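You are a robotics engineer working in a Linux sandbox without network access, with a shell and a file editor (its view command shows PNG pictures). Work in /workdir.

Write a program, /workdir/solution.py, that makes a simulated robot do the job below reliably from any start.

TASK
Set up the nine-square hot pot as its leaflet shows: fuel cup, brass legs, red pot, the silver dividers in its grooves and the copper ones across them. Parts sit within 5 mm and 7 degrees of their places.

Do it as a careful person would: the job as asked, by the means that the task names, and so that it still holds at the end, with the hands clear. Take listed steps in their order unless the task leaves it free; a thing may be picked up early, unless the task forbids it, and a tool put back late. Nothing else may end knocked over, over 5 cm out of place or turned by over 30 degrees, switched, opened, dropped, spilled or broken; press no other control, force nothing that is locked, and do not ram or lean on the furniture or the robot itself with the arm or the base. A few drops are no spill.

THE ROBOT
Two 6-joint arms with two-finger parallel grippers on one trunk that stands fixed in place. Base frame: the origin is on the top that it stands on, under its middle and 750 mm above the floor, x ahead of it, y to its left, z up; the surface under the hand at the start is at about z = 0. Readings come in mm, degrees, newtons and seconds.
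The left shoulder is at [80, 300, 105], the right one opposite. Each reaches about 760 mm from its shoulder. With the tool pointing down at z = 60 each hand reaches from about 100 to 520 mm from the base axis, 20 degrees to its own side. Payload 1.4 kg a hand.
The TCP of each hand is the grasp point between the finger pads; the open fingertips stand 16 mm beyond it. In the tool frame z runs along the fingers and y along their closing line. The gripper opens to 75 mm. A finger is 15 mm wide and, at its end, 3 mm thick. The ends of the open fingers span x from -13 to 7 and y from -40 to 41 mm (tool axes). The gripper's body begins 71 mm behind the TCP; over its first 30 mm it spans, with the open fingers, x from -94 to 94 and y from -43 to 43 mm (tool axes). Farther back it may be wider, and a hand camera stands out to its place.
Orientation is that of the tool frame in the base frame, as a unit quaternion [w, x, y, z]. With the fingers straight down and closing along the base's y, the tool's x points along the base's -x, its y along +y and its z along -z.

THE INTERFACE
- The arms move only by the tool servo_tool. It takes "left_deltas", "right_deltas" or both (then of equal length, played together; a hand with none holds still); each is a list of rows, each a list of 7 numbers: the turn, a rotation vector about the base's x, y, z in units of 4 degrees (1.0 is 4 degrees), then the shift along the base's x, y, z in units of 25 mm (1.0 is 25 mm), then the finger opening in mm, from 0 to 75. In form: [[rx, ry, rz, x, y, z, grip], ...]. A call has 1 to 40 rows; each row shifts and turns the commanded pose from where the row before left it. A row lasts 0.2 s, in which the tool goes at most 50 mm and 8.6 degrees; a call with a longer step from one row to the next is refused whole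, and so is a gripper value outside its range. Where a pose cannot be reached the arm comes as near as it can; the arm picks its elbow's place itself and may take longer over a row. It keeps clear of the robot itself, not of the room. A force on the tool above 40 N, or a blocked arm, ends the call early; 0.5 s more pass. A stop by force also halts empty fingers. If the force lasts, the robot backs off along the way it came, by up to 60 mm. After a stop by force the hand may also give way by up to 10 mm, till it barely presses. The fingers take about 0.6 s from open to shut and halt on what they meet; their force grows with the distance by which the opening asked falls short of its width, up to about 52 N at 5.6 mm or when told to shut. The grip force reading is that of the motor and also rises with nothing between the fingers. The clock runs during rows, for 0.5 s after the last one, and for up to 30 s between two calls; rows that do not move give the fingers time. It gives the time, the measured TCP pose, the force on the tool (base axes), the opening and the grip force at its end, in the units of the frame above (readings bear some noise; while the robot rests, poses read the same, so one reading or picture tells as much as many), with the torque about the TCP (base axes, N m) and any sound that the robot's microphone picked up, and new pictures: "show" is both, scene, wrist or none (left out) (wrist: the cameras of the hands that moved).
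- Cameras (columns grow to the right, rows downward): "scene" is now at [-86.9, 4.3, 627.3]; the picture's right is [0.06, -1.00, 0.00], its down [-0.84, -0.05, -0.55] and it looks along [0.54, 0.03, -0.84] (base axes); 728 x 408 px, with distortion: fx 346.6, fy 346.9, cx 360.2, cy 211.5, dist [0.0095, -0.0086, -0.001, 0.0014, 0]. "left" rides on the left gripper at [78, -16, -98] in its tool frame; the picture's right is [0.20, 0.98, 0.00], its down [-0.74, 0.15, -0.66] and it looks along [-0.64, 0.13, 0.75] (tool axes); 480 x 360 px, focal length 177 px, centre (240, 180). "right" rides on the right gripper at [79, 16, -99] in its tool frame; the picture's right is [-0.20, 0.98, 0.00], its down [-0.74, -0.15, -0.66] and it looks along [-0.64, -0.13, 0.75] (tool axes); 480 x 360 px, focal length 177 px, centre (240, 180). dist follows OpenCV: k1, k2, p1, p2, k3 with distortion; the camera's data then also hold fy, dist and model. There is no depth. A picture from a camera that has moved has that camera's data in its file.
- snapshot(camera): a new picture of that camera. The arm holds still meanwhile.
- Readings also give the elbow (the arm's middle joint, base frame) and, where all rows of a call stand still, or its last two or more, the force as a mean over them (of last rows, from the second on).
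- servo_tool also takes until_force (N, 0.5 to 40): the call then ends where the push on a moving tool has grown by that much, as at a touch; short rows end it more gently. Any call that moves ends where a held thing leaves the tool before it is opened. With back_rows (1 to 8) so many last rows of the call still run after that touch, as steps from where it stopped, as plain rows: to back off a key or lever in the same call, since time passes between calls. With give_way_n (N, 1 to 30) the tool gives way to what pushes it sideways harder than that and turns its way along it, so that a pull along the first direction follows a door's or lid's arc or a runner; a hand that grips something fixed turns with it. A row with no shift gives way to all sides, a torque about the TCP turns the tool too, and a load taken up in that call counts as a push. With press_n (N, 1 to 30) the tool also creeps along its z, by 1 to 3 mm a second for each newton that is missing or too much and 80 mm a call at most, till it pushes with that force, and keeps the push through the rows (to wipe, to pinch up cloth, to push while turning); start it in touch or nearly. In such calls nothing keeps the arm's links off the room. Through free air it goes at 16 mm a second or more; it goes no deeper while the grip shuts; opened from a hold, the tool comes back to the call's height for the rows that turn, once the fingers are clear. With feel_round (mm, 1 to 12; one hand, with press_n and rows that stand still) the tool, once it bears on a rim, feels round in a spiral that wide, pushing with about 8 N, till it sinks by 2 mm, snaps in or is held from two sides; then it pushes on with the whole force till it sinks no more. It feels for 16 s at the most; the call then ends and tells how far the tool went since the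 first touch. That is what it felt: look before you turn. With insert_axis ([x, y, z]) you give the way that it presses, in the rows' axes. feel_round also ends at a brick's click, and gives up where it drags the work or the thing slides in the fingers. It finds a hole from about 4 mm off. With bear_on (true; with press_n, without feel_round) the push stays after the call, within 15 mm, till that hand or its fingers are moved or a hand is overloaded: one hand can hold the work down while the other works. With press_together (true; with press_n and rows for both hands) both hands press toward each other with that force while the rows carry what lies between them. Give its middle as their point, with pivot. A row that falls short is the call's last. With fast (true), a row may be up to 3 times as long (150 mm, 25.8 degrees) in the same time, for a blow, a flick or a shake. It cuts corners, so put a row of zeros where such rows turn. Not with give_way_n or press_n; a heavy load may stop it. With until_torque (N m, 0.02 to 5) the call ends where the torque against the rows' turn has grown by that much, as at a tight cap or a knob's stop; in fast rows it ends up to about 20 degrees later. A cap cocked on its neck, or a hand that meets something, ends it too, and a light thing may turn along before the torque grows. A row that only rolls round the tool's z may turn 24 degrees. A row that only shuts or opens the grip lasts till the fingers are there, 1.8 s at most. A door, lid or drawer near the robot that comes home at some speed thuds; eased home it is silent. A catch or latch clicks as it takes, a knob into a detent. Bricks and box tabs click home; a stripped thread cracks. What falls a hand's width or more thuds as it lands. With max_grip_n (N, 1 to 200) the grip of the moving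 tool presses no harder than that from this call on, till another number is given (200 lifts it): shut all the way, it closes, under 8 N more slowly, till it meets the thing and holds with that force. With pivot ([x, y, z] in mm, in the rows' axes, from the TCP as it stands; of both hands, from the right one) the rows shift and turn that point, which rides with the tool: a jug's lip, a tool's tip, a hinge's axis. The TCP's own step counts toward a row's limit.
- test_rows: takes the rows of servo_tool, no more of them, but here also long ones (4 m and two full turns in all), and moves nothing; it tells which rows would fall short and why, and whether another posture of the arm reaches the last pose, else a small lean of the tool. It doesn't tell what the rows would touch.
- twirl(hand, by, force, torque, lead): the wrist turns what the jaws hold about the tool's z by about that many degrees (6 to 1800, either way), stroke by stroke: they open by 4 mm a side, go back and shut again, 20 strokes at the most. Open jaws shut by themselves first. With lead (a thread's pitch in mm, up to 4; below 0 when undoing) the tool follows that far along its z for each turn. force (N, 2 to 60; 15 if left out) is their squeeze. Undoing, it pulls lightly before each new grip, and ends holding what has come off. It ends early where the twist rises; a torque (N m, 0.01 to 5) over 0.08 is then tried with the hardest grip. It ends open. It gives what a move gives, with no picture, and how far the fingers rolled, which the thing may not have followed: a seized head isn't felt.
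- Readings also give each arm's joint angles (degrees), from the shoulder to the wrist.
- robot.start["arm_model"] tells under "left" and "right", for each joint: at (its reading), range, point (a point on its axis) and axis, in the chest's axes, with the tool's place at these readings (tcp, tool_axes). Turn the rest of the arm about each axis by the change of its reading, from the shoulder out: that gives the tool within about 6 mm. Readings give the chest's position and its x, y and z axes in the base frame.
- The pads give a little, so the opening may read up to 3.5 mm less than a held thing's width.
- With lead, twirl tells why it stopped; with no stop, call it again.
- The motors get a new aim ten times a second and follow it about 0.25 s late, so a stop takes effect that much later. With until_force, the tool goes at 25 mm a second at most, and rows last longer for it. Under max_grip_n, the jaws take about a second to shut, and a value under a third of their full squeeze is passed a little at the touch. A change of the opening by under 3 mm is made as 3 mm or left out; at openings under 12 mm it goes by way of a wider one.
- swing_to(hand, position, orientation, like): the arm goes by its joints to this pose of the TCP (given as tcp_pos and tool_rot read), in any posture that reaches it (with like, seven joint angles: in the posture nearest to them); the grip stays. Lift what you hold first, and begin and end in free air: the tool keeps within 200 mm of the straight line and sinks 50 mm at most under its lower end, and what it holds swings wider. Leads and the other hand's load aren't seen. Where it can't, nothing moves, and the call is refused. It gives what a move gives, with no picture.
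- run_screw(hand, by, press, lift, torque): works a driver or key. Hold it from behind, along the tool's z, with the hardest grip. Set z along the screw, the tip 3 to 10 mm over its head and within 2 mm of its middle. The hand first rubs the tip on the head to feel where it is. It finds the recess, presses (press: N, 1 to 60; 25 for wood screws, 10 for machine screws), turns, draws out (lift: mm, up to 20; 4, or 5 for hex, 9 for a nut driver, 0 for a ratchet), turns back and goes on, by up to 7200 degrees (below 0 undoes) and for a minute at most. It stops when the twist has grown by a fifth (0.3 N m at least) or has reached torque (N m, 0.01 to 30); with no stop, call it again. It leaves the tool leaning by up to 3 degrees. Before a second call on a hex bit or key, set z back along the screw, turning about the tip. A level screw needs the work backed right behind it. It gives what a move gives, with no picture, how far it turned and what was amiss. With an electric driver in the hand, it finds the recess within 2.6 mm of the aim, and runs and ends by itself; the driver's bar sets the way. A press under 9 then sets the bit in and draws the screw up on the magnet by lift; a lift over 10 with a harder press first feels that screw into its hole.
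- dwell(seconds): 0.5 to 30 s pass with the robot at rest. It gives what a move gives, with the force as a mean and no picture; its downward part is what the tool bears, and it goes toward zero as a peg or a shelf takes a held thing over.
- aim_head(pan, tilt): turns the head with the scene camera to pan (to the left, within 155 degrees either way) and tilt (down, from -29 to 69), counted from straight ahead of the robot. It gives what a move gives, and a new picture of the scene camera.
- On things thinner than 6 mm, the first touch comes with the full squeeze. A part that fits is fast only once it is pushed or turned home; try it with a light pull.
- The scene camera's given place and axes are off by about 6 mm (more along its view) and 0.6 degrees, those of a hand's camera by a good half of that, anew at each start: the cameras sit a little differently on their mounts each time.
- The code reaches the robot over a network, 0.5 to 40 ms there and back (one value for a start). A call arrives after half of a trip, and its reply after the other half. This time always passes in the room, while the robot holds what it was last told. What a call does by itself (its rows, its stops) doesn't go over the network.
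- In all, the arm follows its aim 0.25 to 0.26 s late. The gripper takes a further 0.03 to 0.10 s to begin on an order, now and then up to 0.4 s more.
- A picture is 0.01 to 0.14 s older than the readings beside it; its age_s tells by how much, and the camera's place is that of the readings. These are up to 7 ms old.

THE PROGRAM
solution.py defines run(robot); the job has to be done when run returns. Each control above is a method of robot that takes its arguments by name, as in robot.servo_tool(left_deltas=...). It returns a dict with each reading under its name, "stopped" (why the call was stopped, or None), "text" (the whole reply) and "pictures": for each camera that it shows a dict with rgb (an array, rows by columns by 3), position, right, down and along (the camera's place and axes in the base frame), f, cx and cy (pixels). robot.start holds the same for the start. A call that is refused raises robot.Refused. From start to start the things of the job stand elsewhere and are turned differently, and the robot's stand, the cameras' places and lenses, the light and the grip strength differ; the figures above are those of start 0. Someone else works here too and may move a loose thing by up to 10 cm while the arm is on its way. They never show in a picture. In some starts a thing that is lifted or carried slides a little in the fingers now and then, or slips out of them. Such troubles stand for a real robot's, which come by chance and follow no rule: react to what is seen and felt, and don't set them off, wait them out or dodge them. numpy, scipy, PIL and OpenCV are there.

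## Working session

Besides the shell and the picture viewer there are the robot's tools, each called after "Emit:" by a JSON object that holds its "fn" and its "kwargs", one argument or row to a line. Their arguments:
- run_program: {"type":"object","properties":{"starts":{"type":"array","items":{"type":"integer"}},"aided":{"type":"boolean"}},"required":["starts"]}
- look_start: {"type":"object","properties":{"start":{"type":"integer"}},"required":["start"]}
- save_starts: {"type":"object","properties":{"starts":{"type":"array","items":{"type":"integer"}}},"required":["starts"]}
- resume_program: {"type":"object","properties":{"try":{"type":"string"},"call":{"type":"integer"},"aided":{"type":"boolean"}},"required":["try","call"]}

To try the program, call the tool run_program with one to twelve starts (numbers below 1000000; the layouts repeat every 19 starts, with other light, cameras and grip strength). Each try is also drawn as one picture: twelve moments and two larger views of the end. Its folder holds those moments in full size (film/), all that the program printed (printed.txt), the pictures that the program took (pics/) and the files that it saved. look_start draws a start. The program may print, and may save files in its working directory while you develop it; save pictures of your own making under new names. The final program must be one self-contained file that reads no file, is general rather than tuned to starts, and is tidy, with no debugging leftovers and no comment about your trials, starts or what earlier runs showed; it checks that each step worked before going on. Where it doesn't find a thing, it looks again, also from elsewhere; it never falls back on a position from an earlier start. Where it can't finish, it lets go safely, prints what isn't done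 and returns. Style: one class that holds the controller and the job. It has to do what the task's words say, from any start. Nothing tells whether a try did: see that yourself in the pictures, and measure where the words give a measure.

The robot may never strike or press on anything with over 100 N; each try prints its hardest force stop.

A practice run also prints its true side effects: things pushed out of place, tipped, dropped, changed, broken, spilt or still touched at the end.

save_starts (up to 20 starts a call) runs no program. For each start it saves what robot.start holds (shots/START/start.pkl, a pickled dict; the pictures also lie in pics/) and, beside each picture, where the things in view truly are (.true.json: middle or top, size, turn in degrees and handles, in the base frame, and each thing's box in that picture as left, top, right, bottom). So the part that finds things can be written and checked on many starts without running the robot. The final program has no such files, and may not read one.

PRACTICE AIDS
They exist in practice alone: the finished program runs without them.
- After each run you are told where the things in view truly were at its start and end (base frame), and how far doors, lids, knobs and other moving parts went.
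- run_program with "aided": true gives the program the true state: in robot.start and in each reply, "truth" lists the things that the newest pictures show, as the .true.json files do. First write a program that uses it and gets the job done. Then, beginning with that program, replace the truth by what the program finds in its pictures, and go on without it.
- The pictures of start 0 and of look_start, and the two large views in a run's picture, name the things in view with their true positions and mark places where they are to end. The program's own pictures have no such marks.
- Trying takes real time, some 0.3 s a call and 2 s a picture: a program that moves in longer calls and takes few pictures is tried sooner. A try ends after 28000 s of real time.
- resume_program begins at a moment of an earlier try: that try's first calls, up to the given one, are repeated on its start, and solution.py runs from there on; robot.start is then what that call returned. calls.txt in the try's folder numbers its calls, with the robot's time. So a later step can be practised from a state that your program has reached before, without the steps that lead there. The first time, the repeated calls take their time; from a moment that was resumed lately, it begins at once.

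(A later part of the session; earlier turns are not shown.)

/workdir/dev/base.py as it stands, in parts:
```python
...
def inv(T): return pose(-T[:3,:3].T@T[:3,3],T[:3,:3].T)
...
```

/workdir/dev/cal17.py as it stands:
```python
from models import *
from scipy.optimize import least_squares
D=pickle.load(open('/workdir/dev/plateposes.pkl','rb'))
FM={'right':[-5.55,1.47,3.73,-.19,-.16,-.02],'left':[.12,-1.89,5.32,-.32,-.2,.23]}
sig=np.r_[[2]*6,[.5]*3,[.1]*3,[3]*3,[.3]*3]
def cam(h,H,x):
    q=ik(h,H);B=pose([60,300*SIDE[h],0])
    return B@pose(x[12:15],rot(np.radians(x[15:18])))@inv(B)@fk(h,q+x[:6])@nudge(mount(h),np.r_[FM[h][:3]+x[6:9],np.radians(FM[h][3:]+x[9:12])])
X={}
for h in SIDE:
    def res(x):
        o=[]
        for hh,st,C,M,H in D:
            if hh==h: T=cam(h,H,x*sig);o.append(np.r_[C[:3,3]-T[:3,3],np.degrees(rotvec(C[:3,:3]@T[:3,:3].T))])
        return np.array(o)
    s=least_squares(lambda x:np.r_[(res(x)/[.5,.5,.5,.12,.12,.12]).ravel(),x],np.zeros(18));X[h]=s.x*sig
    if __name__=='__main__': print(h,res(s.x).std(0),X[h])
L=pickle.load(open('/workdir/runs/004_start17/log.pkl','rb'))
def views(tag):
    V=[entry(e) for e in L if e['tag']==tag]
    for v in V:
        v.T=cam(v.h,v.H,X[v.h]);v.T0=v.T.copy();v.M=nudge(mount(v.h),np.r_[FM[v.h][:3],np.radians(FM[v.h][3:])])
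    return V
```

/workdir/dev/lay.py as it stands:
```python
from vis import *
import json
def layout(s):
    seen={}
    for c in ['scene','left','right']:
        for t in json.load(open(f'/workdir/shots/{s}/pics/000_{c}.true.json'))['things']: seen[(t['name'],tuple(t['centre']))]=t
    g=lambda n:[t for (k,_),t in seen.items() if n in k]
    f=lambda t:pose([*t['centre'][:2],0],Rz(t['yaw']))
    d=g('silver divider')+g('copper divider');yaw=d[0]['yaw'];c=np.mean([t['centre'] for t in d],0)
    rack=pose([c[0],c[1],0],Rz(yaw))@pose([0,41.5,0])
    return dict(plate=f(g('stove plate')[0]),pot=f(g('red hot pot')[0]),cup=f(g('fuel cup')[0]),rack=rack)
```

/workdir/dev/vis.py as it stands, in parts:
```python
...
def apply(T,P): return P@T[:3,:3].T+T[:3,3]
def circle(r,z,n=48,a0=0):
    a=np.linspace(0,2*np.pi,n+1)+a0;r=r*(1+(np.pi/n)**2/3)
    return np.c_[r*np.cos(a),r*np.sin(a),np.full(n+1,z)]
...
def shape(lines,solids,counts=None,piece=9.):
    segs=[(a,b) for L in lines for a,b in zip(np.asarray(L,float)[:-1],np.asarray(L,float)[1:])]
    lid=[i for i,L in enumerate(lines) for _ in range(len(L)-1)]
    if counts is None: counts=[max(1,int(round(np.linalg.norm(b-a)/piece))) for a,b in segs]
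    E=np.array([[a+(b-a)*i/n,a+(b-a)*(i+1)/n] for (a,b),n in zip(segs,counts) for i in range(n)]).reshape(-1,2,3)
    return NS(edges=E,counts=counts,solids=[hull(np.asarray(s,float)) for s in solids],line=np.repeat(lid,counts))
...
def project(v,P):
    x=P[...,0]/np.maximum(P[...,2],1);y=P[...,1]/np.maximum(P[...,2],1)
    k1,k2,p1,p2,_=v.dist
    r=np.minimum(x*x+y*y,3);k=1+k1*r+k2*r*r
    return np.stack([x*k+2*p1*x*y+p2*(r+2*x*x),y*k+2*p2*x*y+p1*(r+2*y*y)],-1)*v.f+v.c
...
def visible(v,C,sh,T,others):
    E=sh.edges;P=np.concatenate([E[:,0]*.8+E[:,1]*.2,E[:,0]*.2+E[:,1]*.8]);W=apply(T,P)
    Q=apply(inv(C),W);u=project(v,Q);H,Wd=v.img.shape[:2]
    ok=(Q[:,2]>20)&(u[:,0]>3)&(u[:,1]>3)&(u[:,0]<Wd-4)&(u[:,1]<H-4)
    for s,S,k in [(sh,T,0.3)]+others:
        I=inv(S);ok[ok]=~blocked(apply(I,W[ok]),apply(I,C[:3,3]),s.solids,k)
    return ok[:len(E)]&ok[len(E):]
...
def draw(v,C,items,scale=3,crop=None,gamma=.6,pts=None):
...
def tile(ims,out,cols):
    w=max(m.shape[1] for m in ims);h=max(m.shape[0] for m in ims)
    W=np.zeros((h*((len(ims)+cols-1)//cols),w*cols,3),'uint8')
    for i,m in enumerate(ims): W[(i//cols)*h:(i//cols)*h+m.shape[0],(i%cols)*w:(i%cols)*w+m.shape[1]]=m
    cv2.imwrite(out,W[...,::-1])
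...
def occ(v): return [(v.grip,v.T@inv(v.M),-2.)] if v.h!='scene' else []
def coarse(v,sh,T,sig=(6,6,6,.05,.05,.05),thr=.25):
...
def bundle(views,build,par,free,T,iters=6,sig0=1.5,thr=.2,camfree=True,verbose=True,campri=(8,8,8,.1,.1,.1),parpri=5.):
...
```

View /workdir/dev/a.png

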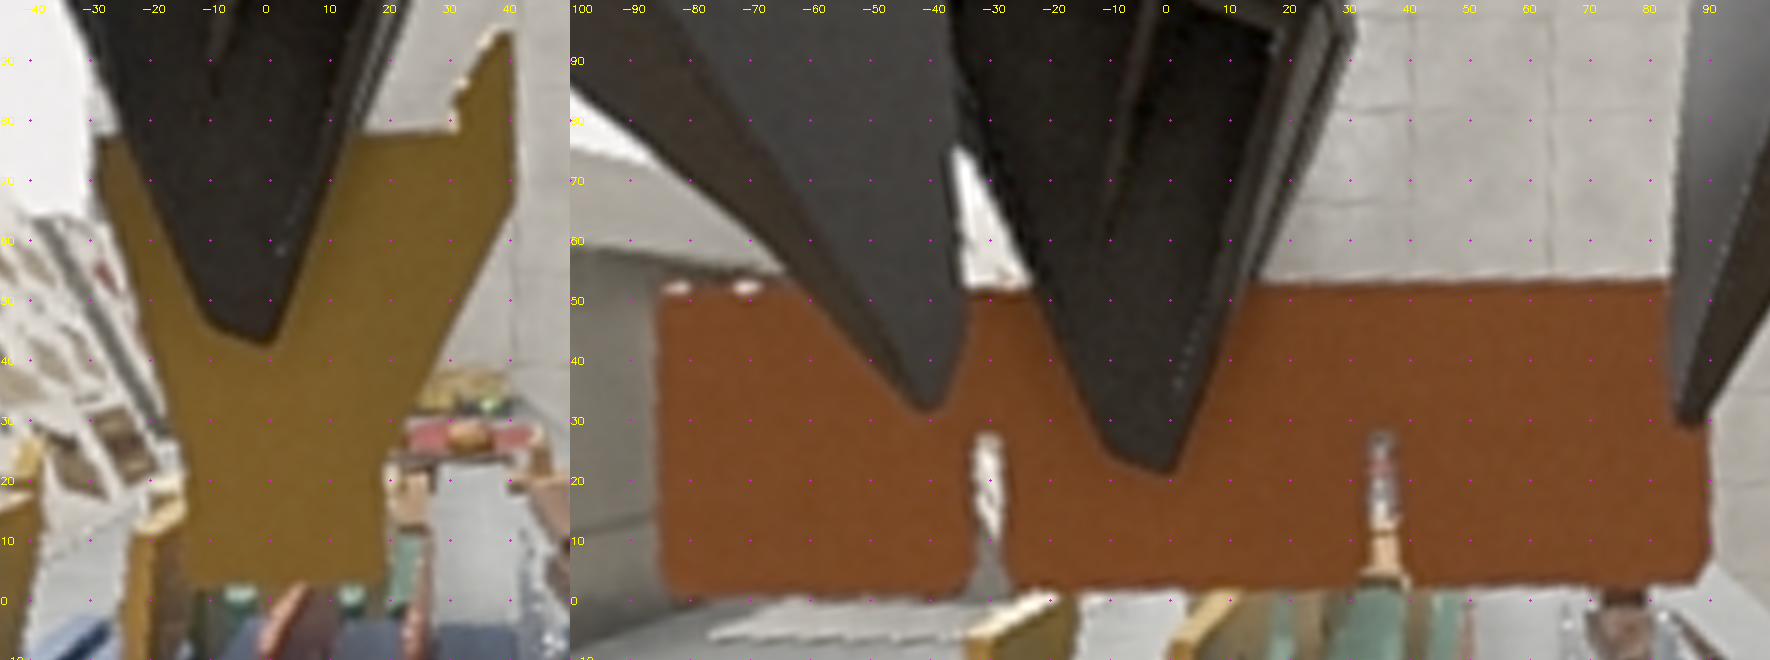

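View /workdir/start0/pics/000_scene.png

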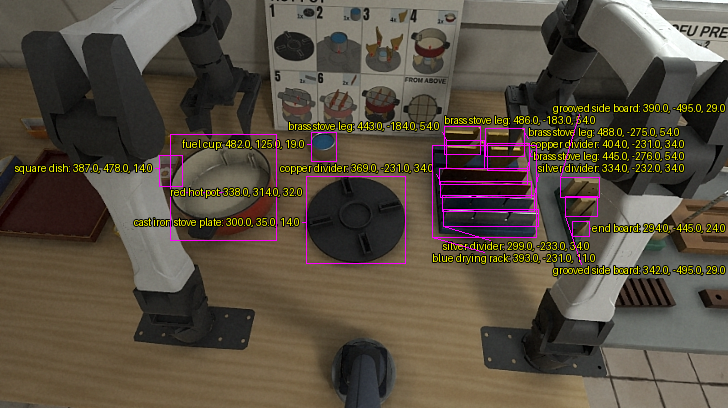

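```bash
cd /workdir; cat runs/005_start17/printed.txt; ls runs/005_start17; head -c 1500 runs/005_start17/calls.txt; python - <<'EOF'
import pickle,json
d=pickle.load(open('shots/3/start.pkl','rb'))
print(d.keys()); print({k:v for k,v in d['pictures']['scene'].items() if k!='rgb'}); print({k:v for k,v in d['pictures']['left'].items() if k!='rgb'})
print(json.dumps(json.load(open('shots/3/pics/000_scene.true.json'))['things'][:30])[:2500])
L=pickle.load(open('runs/005_start17/log.pkl','rb'))
print(L[3]['state'])
EOF
```

```text
at leg right p [ 386.9 -281.3   66.4] lag [ 0.5 -1.2  2. ] [-0.3  0.  -0.4] F [-0.52, 0.18, 0.88] w 25.2 0.1 t 7.9
   exact [-0.5  0.2 -0.8] [-0.2  0.1 -0.1]
   exact [-0.5  0.2 -1.2] [ 0.3 -0.   0.1]
shut right p [ 386.5 -279.1   63.1] lag [-0.  -0.1 -0.2] [-0.2  0.1 -0. ] F [-0.37, -0.08, 0.13] w 6.6 52.8 t 12.0
lifted right p [ 388.6 -279.7  123.5] lag [ 1.6  0.7 -0.9] [-0.1  0.2  0.1] F [-2.56, -0.03, -3.12] w 6.6 53.4 t 14.4
above right p [176.3   2.1  92.1] lag [-0.4 -1.  -1.5] [-0.2  0.1 -0.5] F [-0.29, 0.53, -0.61] w 6.6 53.5 t 27.3
   exact [-0.3  0.4  0.3] [-0.   0.  -0.1]
   exact [-0.5 -0.2 -0.7] [-0.   0.  -0.1]
   exact [-0.6  0.3 -0.3] [-0.   0.  -0.1]
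down right p [177.6   2.4  90.5] lag [-0.3 -1.6 -1.1] [-0.4  0.2 -0.5] F [-0.17, 0.52, -1.4] w 6.6 53.2 t 32.2
down right p [177.4   2.6  87.7] lag [-0.5 -1.4  0.1] [-0.3  0.3 -0.5] F [0.2, 1.06, -0.81] w 6.6 53.0 t 33.5
down right p [177.5   2.   83.3] lag [-0.4 -2.  -0.3] [-0.3  0.1 -0.4] F [-0.09, 0.74, -0.53] w 6.6 52.8 t 34.9
down right p [178.1   3.8  80.3] lag [ 0.2 -0.2  0.7] [ 0.1 -0.  -0.3] F [0.11, -0.02, -0.01] w 6.6 53.0 t 36.2
down right p [179.    4.5  75.9] lag [1.1 0.5 0.3] [ 0.2 -0.1 -0.4] F [-0.25, 0.33, -0.64] w 6.6 53.1 t 37.6
down right p [179.4   4.2  72.4] lag [1.5 0.2 0.8] [ 0.3 -0.2 -0.6] F [0.27, 1.45, -0.94] w 6.6 52.7 t 38.9
down right p [179.4   3.8  68.7] lag [ 1.5 -0.2  1.1] [ 0.1 -0.1 -0.6] F [0.1, 1.18, 5.63] w 6.6 53.1 t 40.2
down right p [179.1   3.6  68.3] lag [ 1.2 -0.4  4.7] [ 0.4 -0.3 -0.4] F [-0.01, 0.69, 13.35] w 6.6 53.4 t 41.6
at div right p [ 304.3 -236.7   44.2] lag [0.4 0.7 1.1] [-0.2 -0.2  0. ] F [-0.31, 0.04, 1.19] w 19.6 0.1 t 51.4
   exact [-0.9 -0.5 -0.7] [-0.3  0.1  0. ]
   exact [-0.8 -0.3 -1.2] [ 0.2  0.3 -0.3]
shut right p [ 304.9 -237.1   43. ] lag [0.6 0.4 0.2] [-0.1 -0.2 -0.1] F [-1.78, 0.42, 0.02] w 2.4 53.1 t 55.5
lifted right p [ 305.7 -236.6  163.1] lag [ 0.6  1.5 -0. ] [ 0.  -0.1  0.1] F [-2.12, -0.52, -2.45] w 2.4 52.6 t 59.0
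at pot left p [320.2 387.5  40.7] lag [-0.  -0.7  0.4] [-0.2  0.1 -0.2] F [-0.68, 0.0, 1.09] w 25.5 0.0 t 72.2
   exact [-0.1 -0.7  0.3] [-0.2  0.1 -0.2]
   exact [-0.6  0.3 -0.2] [0.  0.1 0.2]
shut left p [321.4 391.7  40.4] lag [1.1 2.2 0.7] [ 1.   0.2 -0.1] F [-1.89, -0.35, -0.01] w 4.2 53.1 t 76.3
up left p [320.7 394.4  47.5] lag [ 0.4  4.9 -2.2] [ 1.8  0.4 -0. ] F [1.32, 0.42, -6.23] w 4.2 53.1 t 77.7
up left p [320.2 394.6  57.5] lag [-0.1  5.1 -2.2] [ 1.8  0.5 -0. ] F [0.28, 0.14, -7.33] w 4.2 53.5 t 79.0
up left p [318.9 394.7  67. ] lag [-1.4  5.2 -2.7] [ 1.8  0.5 -0. ] F [0.12, 0.1, -7.19] w 4.2 53.2 t 80.3
up left p [319.2 395.1  77.9] lag [-1.1  5.6 -1.8] [ 1.8  0.5 -0. ] F [0.04, -0.38, -7.52] w 4.2 53.3 t 81.7
up left p [321.9 395.2 139.2] lag [ 1.6  5.7 -0.5] [ 1.8  0.2 -0. ] F [-0.54, -0.29, -6.36] w 4.2 52.4 t 83.9
wait left p [321.9 395.3 139.3] lag [ 1.6  5.8 -0.4] [ 1.8  0.2 -0. ] F [0.07, -0.25, -6.06] w 4.2 52.7 t 88.5
calls.txt
film
film.png
log.pkl
pics
printed.txt
solution.py
1 2.6 s servo_tool
2 5.9 s servo_tool
3 6.0 s snapshot
4 7.9 s servo_tool
5 9.1 s servo_tool
6 10.2 s servo_tool
7 10.2 s snapshot
8 12.0 s servo_tool
9 12.0 s snapshot
10 14.4 s servo_tool
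11 14.4 s snapshot
12 18.0 s servo_tool
13 18.0 s snapshot
14 20.1 s servo_tool
15 20.2 s snapshot
16 21.6 s servo_tool
17 21.6 s snapshot
18 21.6 s snapshot
19 24.0 s servo_tool
20 25.9 s servo_tool
21 27.3 s servo_tool
22 28.4 s servo_tool
23 29.6 s servo_tool
24 30.7 s servo_tool
25 30.7 s snapshot
26 30.8 s snapshot
27 30.8 s snapshot
28 32.2 s servo_tool
29 33.5 s servo_tool
30 34.9 s servo_tool
31 36.2 s servo_tool
32 37.6 s servo_tool
33 38.9 s servo_tool
34 40.2 s servo_tool
35 41.6 s servo_tool
36 41.6 s snapshot
37 42.8 s servo_tool
38 44.3 s servo_tool
39 45.9 s servo_tool
40 45.9 s snapshot
41 48.9 s servo_tool
42 51.4 s servo_tool
43 52.5 s servo_tool
44 53.7 s servo_tool
45 53.7 s snapshot
46 55.5 s servo_tool
47 59.0 s servo_tool
48 59.1 s snapshot
49 62.4 s servo_tool
50 62.5 s snapshot
51 64.6 s servo_tool
52 64.7 s snapshot
53 66.0 s servo_tool
54 66.0 s snapshot
55 66.1 s snapshot
56 69.9 s servo_tool
57 72.2 s servo_tool
58 73.3 s servo_tool
59 74.5 s servo_tool
60 74.5 s snapshot
61 76.3 s servo_tool
62 76.3 s snapshot
63 77.7 s servo_tool
64 79.0 s servo_tool
65 80.3 s servo_tool
66 81.7 s servo_tool
67 81.7 s snapshot
68 83.9 s servo_tool
69 83.9 s snapshot
70 84.0 s snapshot
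71 88.5 s servo_tool
72 88.6 s snapshot
dict_keys(['stopped', 'text', 't', 'left_tcp_pos', 'left_tool_rot', 'left_ft_force', 'left_moment', 'left_gripper_width', 'left_finger_force', 'left_joint angles', 'left_elbow', 'right_tcp_pos', 'right_tool_rot', 'right_ft_force', 'right_moment', 'right_gripper_width', 'right_finger_force', 'right_joint angles', 'right_elbow', 'chest position', 'chest axes', 'head pan, tilt', 'pictures', 'arm_model'])
{'position': array([-86.8,  -1.3, 627.2]), 'right': array([-0.0171, -0.9999,  0.    ]), 'down': array([-0.8383,  0.0144, -0.545 ]), 'along': array([ 0.5449, -0.0093, -0.8384]), 'f': 299.4, 'cx': 360.2, 'cy': 211.5, 'fy': 299.7, 'dist': array([ 0.0095, -0.0086, -0.001 ,  0.0014,  0.    ]), 'model': 'radial', 'age_s': 0.048}
{'position': array([317.6, 280.6, 233.3]), 'right': array([-0.2052,  0.9787, -0.0055]), 'down': array([0.7397, 0.1588, 0.6539]), 'along': array([ 0.6409,  0.1301, -0.7565]), 'f': 176.6, 'cx': 240.0, 'cy': 180.0, 'age_s': 0.046}
[{"name": "cast iron stove plate", "centre": [213.0, -10.0, 14.0], "size": [206.0, 206.0, 27.0], "yaw": -32.0, "tilt": 0, "foot_top_z": [0.0, 27.0], "box": [317, 208, 408, 293]}, {"name": "fuel cup", "centre": [432.0, 23.0, 19.0], "size": [56.0, 56.0, 38.0], "yaw": 83.0, "tilt": 0, "foot_top_z": [0.0, 38.0], "box": [337, 158, 359, 184]}, {"name": "brass stove leg", "centre": [377.0, -314.0, 54.0], "size": [70.0, 7.0, 92.0], "yaw": -88.0, "tilt": 0, "foot_top_z": [8.0, 100.0], "box": [471, 162, 508, 187]}, {"name": "brass stove leg", "centre": [374.0, -222.0, 54.0], "size": [70.0, 7.0, 92.0], "yaw": -88.0, "tilt": 0, "foot_top_z": [8.0, 100.0], "box": [435, 163, 468, 189]}, {"name": "brass stove leg", "centre": [420.0, -313.0, 54.0], "size": [70.0, 7.0, 92.0], "yaw": -88.0, "tilt": 0, "foot_top_z":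 [8.0, 100.0], "box": [467, 149, 501, 174]}, {"name": "brass stove leg", "centre": [417.0, -221.0, 54.0], "size": [70.0, 7.0, 92.0], "yaw": -88.0, "tilt": 0, "foot_top_z": [8.0, 100.0], "box": [432, 150, 464, 175]}, {"name": "red hot pot", "centre": [331.0, 266.0, 32.0], "size": [264.0, 201.0, 64.0], "yaw": 2.0, "tilt": 0, "foot_top_z": [0.0, 64.0], "box": [198, 153, 291, 248]}, {"name": "silver divider", "centre": [231.0, -272.0, 34.0], "size": [176.0, 3.0, 52.0], "yaw": -88.0, "tilt": 0, "foot_top_z": [8.0, 60.0], "box": [438, 226, 523, 239]}, {"name": "silver divider", "centre": [266.0, -271.0, 34.0], "size": [176.0, 3.0, 52.0], "yaw": -88.0, "tilt": 0, "foot_top_z": [8.0, 60.0], "box": [436, 212, 518, 226]}, {"name": "copper divider", "centre": [301.0, -270.0, 34.0], "size": [176.0, 3.0, 52.0], "yaw": -88.0, "tilt": 0, "foot_top_z": [8.0, 60.0], "box": [433, 199, 513, 213]}, {"name": "copper divider", "centre": [336.0, -269.0, 34.0], "size": [176.0, 3.0, 52.0], "yaw": -88.0, "tilt": 0, "foot_top_z": [8.0, 60.0], "box": [430, 187, 508, 201]}, {"name": "blue drying rack", "centre": [325.0, -269.0, 11.0], "size": [190.0, 228.0, 22.0], "yaw": -88.0, "tilt": 0, "foot_top_z": [0.0, 22.0], "box": [421, 166, 521, 250]}, {"name": "square dish", "centre": [337.0, 428.0, 14.0], "size": [71.0, 71.0, 28.0], "yaw": -84.0, "tilt": 0, "foot_top_z": [0.0, 28.0], "box": [167, 189, 200, 219]}, {"name": "small triangular dish", "centre": [447.0, 480.0, 14.0], "size": [78.0, 46.0, 28.0], "yaw": -82.0, "tilt": 0, "foot_top_z": [0.0, 28.0], "box": [162, 161, 193, 181]}, {"name": "end board", "centre": [244.0, -495.0, 24.0], "size": [67.0, 10.0, 52.0], "yaw": -90.0, "tilt": 0, "foot_
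{'stopped': None, 't': 14.4, 'left_tcp_pos': [248.6, 201.8, 198.3], 'left_tool_rot': [0.231, 0.406, 0.877, -0.108], 'left_ft_force': [0.0, -1.0, 0.6], 'left_mean force': [0.52, -0.53, 0.59], 'left_moment': [0.01, 0.03, 0.02], 'left_gripper_width': 74.9, 'left_finger_force': 0.1, 'left_joint angles': [21.9, -26.2, 0.0, 109.3, 70.2, 76.6, -24.6], 'left_elbow': [-29.0, 336.1, 342.0], 'right_tcp_pos': [388.6, -279.7, 123.5], 'right_tool_rot': [0.107, -0.67, 0.723, 0.133], 'right_ft_force': [-2.8, -0.5, -3.0], 'right_mean force': [-2.56, -0.03, -3.12], 'right_moment': [0.04, 0.0, -0.03], 'right_gripper_width': 6.6, 'right_finger_force': 53.4, 'right_joint angles': [1.0, 14.3, 0.0, 87.7, 79.1, 70.4, -84.8], 'right_elbow': [145.1, -299.2, 361.2], "right joints allow a turn about the tool's z of": [210.0, -30.0], 'chest position': [0.1, -0.1, 105.0], 'chest axes': [[1.0, 0.0, 0.0], [0.0, 1.0, 0.0], [0.0, 0.0, 1.0]], 'head pan, tilt': [0.2, 61.4]}
```

```bash
cd /workdir/dev; python - <<'EOF'
from vis import *
ims=[]
for s in (1,2,5,7,9,11):
    d=pickle.load(open(f'../shots/{s}/start.pkl','rb'));ims.append(d['pictures']['scene']['rgb'])
tile(ims,'a.png',2)
L=pickle.load(open('../runs/005_start17/log.pkl','rb'))
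tile([(255*(L[i]['pic']['rgb']/255.)**.7).astype('uint8') for i in (0,3,8,11,13,14,15,19,22)],'b.png',3)
EOF
```

```text
(no output)
```

View /workdir/dev/a.png

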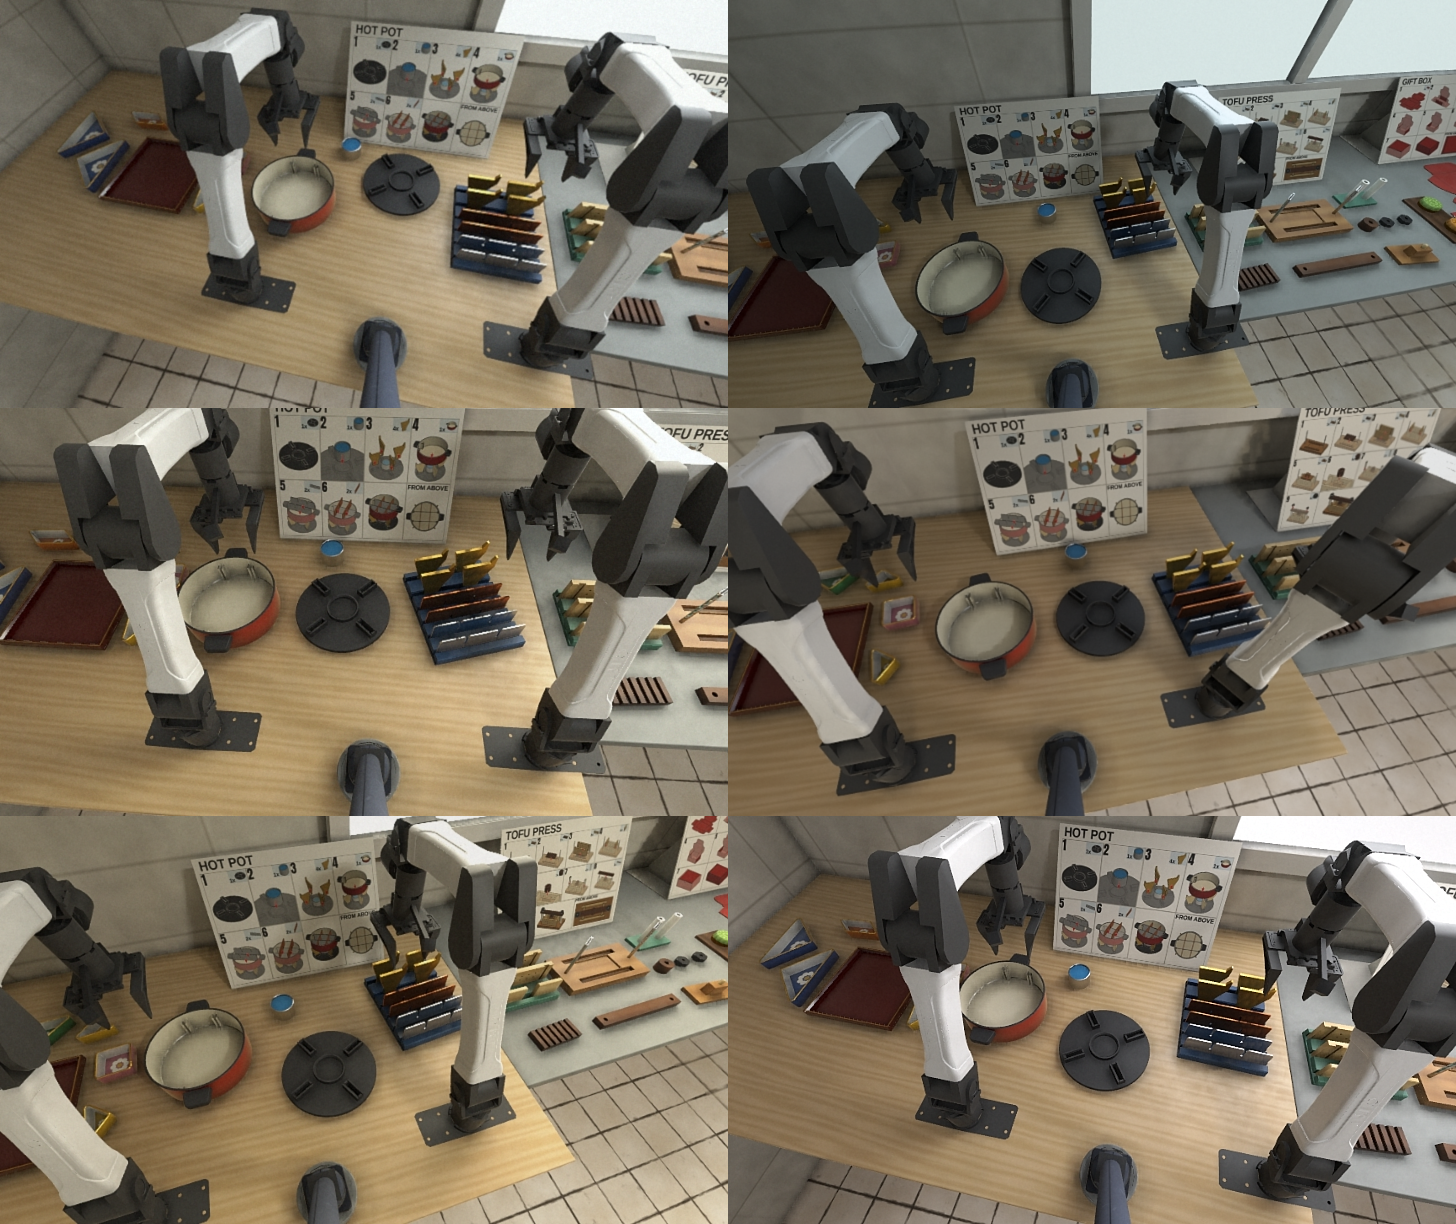

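View /workdir/dev/b.png

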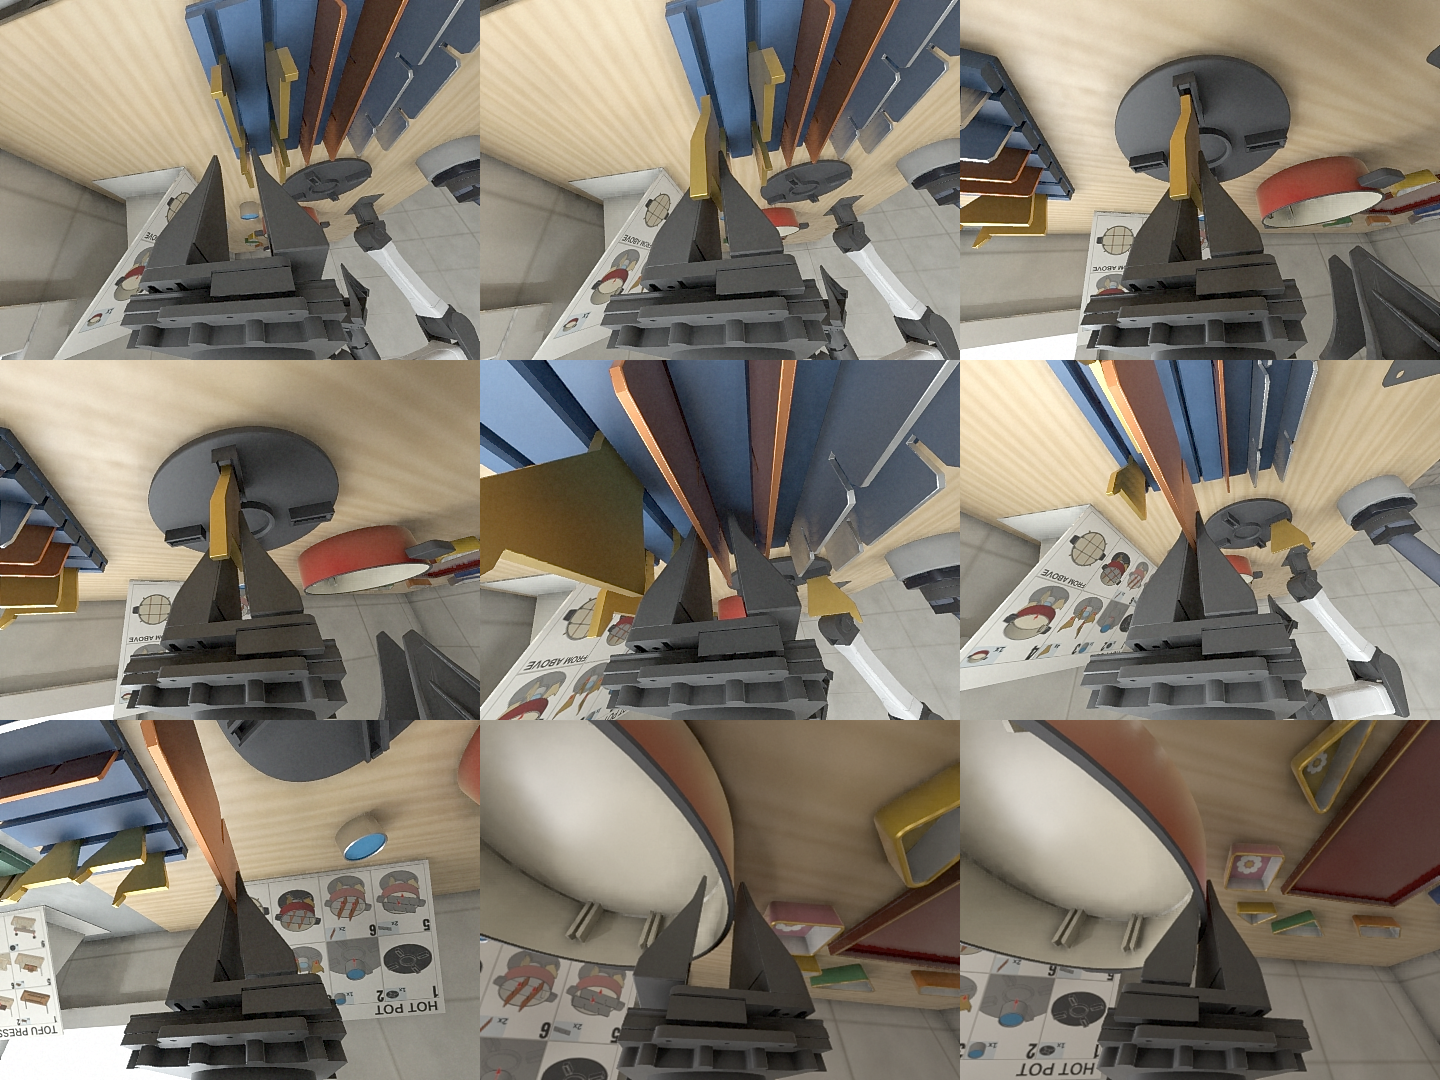

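```bash
cd /workdir/dev; cat t9.py; cat t8.py; python - <<'EOF'
from cal17 import *
import json
from lay import layout
Y=layout(17);print({k:(v[:2,3],np.degrees(np.arctan2(v[1,0],v[0,0]))) for k,v in Y.items()})
V=views('cup');print(len(V))
CU=dict(ro=28,h=38,ri=26,g=34,rg=25,rb=28)
def cup(p,counts=None,solid=True):
    p=NS(**p);L=[circle(p.ro,p.h,24),circle(p.rg,p.g,24),circle(p.rb,0,24)]
    return shape(L,[np.r_[circle(27.5,0,24),circle(27.5,30,24)]] if solid else [],counts)
ims=[]
for v in V:
    sh=cup(CU);ok=visible(v,v.T,sh,Y['cup'],occ(v));u=project(v,apply(inv(v.T)@Y['cup'],np.array([0,0,20.])));x,y=u.astype(int)
    ims.append(draw(v,v.T,[(sh,Y['cup'],ok&False)],4,(max(0,x-50),max(0,y-50),x+50,y+50),.8))
    ims.append(draw(v,v.T,[(sh,Y['cup'],ok)],4,(max(0,x-50),max(0,y-50),x+50,y+50),.8))
tile(ims,'a.png',4)
EOF
```

```text
from cal17 import *
V=views('pot');T=pose([320,291,0],Rz(-2));P={**PO,'hx':131,'hw':20.4,'hz':58,'hw0':26.5,'f':6,'rf':94.5,'rb':98};sh=pot(P)
for v in V: coarse(v,sh,T,sig=(2,2,2,.01,.01,.01))
p=bundle(V,pot,P,['ri','rb','rf','f','hx','hw','hz','hw0'],T,iters=10,sig0=1.5)
for v in V: print(v.T[:3,3]-v.T0[:3,3],np.degrees(rotvec(v.T[:3,:3]@v.T0[:3,:3].T)))
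Ts=[T,T@pose(R=Rz(180))];Tm=[t@np.diag([1,s,1,1.]) for t in Ts for s in(1,-1)]
import vis
vis.inv=lambda T:np.linalg.inv(T)
tile([tomo(V,[T],rings(range(15,360,30),4),(88,108),(50,72),14),tomo(V,[T],rings(range(15,360,30),4),(85,105),(-4,18),14),tomo(V,Tm,along(0,[(80,87)]),(22,44),(20,55),12),tomo(V,Tm,along(2,[(12,28)]),(70,98),(22,44),12),tomo(V,Ts,along(1,[(-12,12)]),(115,140),(30,68),10)],'a.png',5)
ims=[]
for i,sx,sy in[(3,1,1),(3,-1,1),(5,1,-1),(6,-1,-1),(0,-1,1)]:
    print(apply(inv(T),V[i].T[:3,3]))
    im=ortho([V[i]],apply(T,np.array([0,0,36.])),T[:3,0]*sx,T[:3,1]*sy,(66,101),(15,50),9,gamma=1,grid=5).astype(float);ims.append(np.clip((im-30)*1.5,0,255).astype('uint8'))
tile(ims,'b.png',5)
a,b=cv2.imread('a.png'),cv2.imread('b.png');tile([a[...,::-1],b[...,::-1]],'a.png',1)
from cal17 import *
V=views('rack');T=pose([297,-236,0],Rz(-91));sh=rack(RK)
for v in V: coarse(v,sh,T,sig=(2,2,2,.01,.01,.01))
p=bundle(V,rack,RK,[k for k in RK if k not in('dl','dh','ltop','x0','y0')],T,iters=10,sig0=1.5,parpri=2)
sh=rack(p)
for v in V: print(v.T[:3,3]-v.T0[:3,3],np.degrees(rotvec(v.T[:3,:3]@v.T0[:3,:3].T)))
tile([draw(v,v.T,[(sh,T,visible(v,v.T,sh,T,occ(v)))],3,(90,0,390,190),gamma=.7) for v in [V[i] for i in(1,3,5,6)]],'/workdir/dev/a.png',2)
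pickle.dump((p,[v.T for v in V]),open('rackfit.pkl','wb'))
{'plate': (array([239.,  41.]), np.float64(73.0)), 'pot': (array([320., 291.]), np.float64(-2.0)), 'cup': (array([439., 116.]), np.float64(-77.0)), 'rack': (array([ 296.99, -235.97]), np.float64(-91.0))}
3
```

View /workdir/dev/a.png

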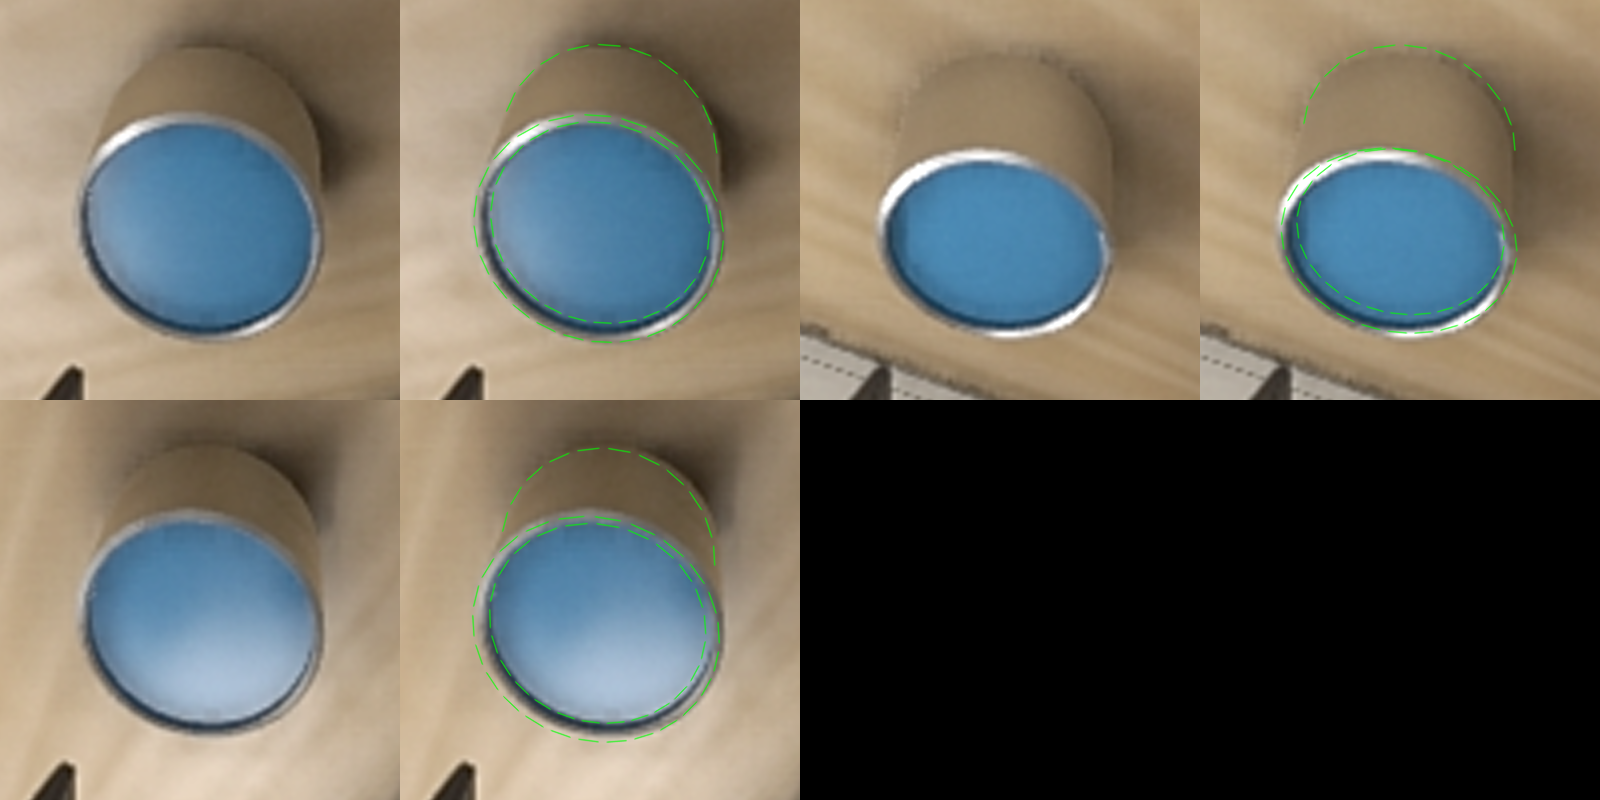

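```bash
cd /workdir/dev; cat > t13.py <<'EOF'
from cal17 import *
from lay import layout
Y=layout(17)
V=views('cup')
CU=dict(ro=28,h=38,ri=25.8,g=35,rb=28)
def cup(p,counts=None,solid=True):
    p=NS(**p);L=[circle(p.ro,p.h,24),circle(p.ri,p.h,24),circle(p.ri,p.g,24),circle(p.rb,0,24)]
    C=[circle(p.ro,p.h,16),circle(p.ri,p.h,16),circle(p.ro,0,16),circle(p.ri,0,16)]
    S=[np.concatenate([c[i:i+2] for c in C]) for i in range(16)]+[np.r_[circle(p.ri,0,16),circle(p.ri,p.g,16)]]
    return shape(L,S if solid else [],counts)
for v in V: coarse(v,cup(CU),Y['cup'],sig=(2,2,2,.005,.005,.005))
p=bundle(V,cup,CU,['ri','g','rb'],Y['cup'],iters=8,campri=(2,2,2,.005,.005,.005))
for v in V: print(v.T[:3,3]-v.T0[:3,3])
ims=[]
for v in V:
    sh=cup(p);ok=visible(v,v.T,sh,Y['cup'],occ(v));u=project(v,apply(inv(v.T)@Y['cup'],np.array([0,0,20.])));x,y=u.astype(int)
    ims.append(draw(v,v.T,[(sh,Y['cup'],ok)],4,(max(0,x-50),max(0,y-50),x+50,y+50),.8))
tile(ims,'a.png',4)
PO=dict(ro=100.6,ri=96.4,h=64,rb=97.5,rf=94.4,f=6,hx=131.5,hw=20.4,hz=58.5,hw0=26.5,x0=79.2,y0=26.5,y1=30.9,y2=35.1,y3=39.5,zt=49,zl=45,ld=2.2,hl=50,zb=3)
def pot(p,counts=None,solid=True):
    p=NS(**p);L=[circle(p.ro,p.h,64),circle(p.ri,p.h,64),circle(p.ro,p.zb,64),circle(p.rf,p.f,64)];S=[]
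    C=[circle(p.ro,p.h,32),circle(p.ri,p.h,32),circle(p.ro,p.zb,32),circle(p.ri,p.zb,32)]
    S+=[np.concatenate([c[i:i+2] for c in C]) for i in range(32)]+[np.r_[circle(p.ri,0,24),circle(p.ri,p.f,24)]]
    for s in(1,-1):
        H=np.array([[97,p.hw0,p.hz],[p.hx,p.hw,p.hz],[p.hx,-p.hw,p.hz],[97,-p.hw0,p.hz]])*[s,1,1]
        Hl=H*[1,1,0]+[0,0,p.hl]
        L+=[H,Hl];S+=[np.r_[H,Hl]]
        for t in(1,-1):
            for a,b,c in((p.y0,p.y1,p.y1-p.ld),(p.y3,p.y2,p.y2+p.ld)):
                F=np.array([[p.x0,a,p.f],[p.x0,a,p.zt],[p.x0,c,p.zt],[p.x0,b,p.zl],[p.x0,b,p.f]]);B=F.copy();B[:,0]=np.sqrt(96.4**2-B[:,1]**2)
                F=F*[s,t,1];B=B*[s,t,1]
                L+=[F[:2],F[3:],[F[1],B[1]],[F[3],B[3]],[F[0],B[0]],B[:2]];S+=[np.r_[F,B]]
    return shape(L,S if solid else [],counts)
V=views('pot');T=Y['pot'];sh=pot(PO)
for v in V: coarse(v,sh,T,sig=(2,2,2,.01,.01,.01))
p=bundle(V,pot,PO,[k for k in PO if k not in('ro','h')],T,iters=10,sig0=1.5,parpri=2)
sh=pot(p)
tile([draw(v,v.T,[(sh,T,visible(v,v.T,sh,T,occ(v)))],2,(60,0,420,220),gamma=.9) for v in [V[i] for i in(0,1,3,4,5,6)]],'b.png',2)
EOF
python t13.py
```

```text
[(70, 0.96, 0.34), (71, 0.99, 0.32), (71, 0.9, 0.39)]
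ri=25.80(0.07) g=34.79(0.20) rb=27.73(0.16)
[0.64 0.06 0.24]
[ 0.14  1.07 -0.11]
[-0.44 -1.51 -0.77]
[(203, 0.92, 0.22), (237, 0.93, 0.26), (234, 0.96, 0.22), (255, 0.95, 0.21), (223, 0.97, 0.23), (257, 0.96, 0.23), (265, 0.98, 0.22), (254, 0.96, 0.33)]
ri=96.46(0.03) rb=97.50(2.00) rf=94.46(0.08) f=6.02(0.19) hx=131.24(0.09) hw=20.52(0.10) hz=58.06(0.11) hw0=26.32(0.13) x0=79.49(0.06) y0=26.64(0.06) y1=30.93(0.07) y2=34.63(0.06) y3=38.93(0.06) zt=47.88(0.24) zl=44.77(0.24) ld=2.20(2.00) hl=49.05(0.57) zb=6.24(0.31)
```

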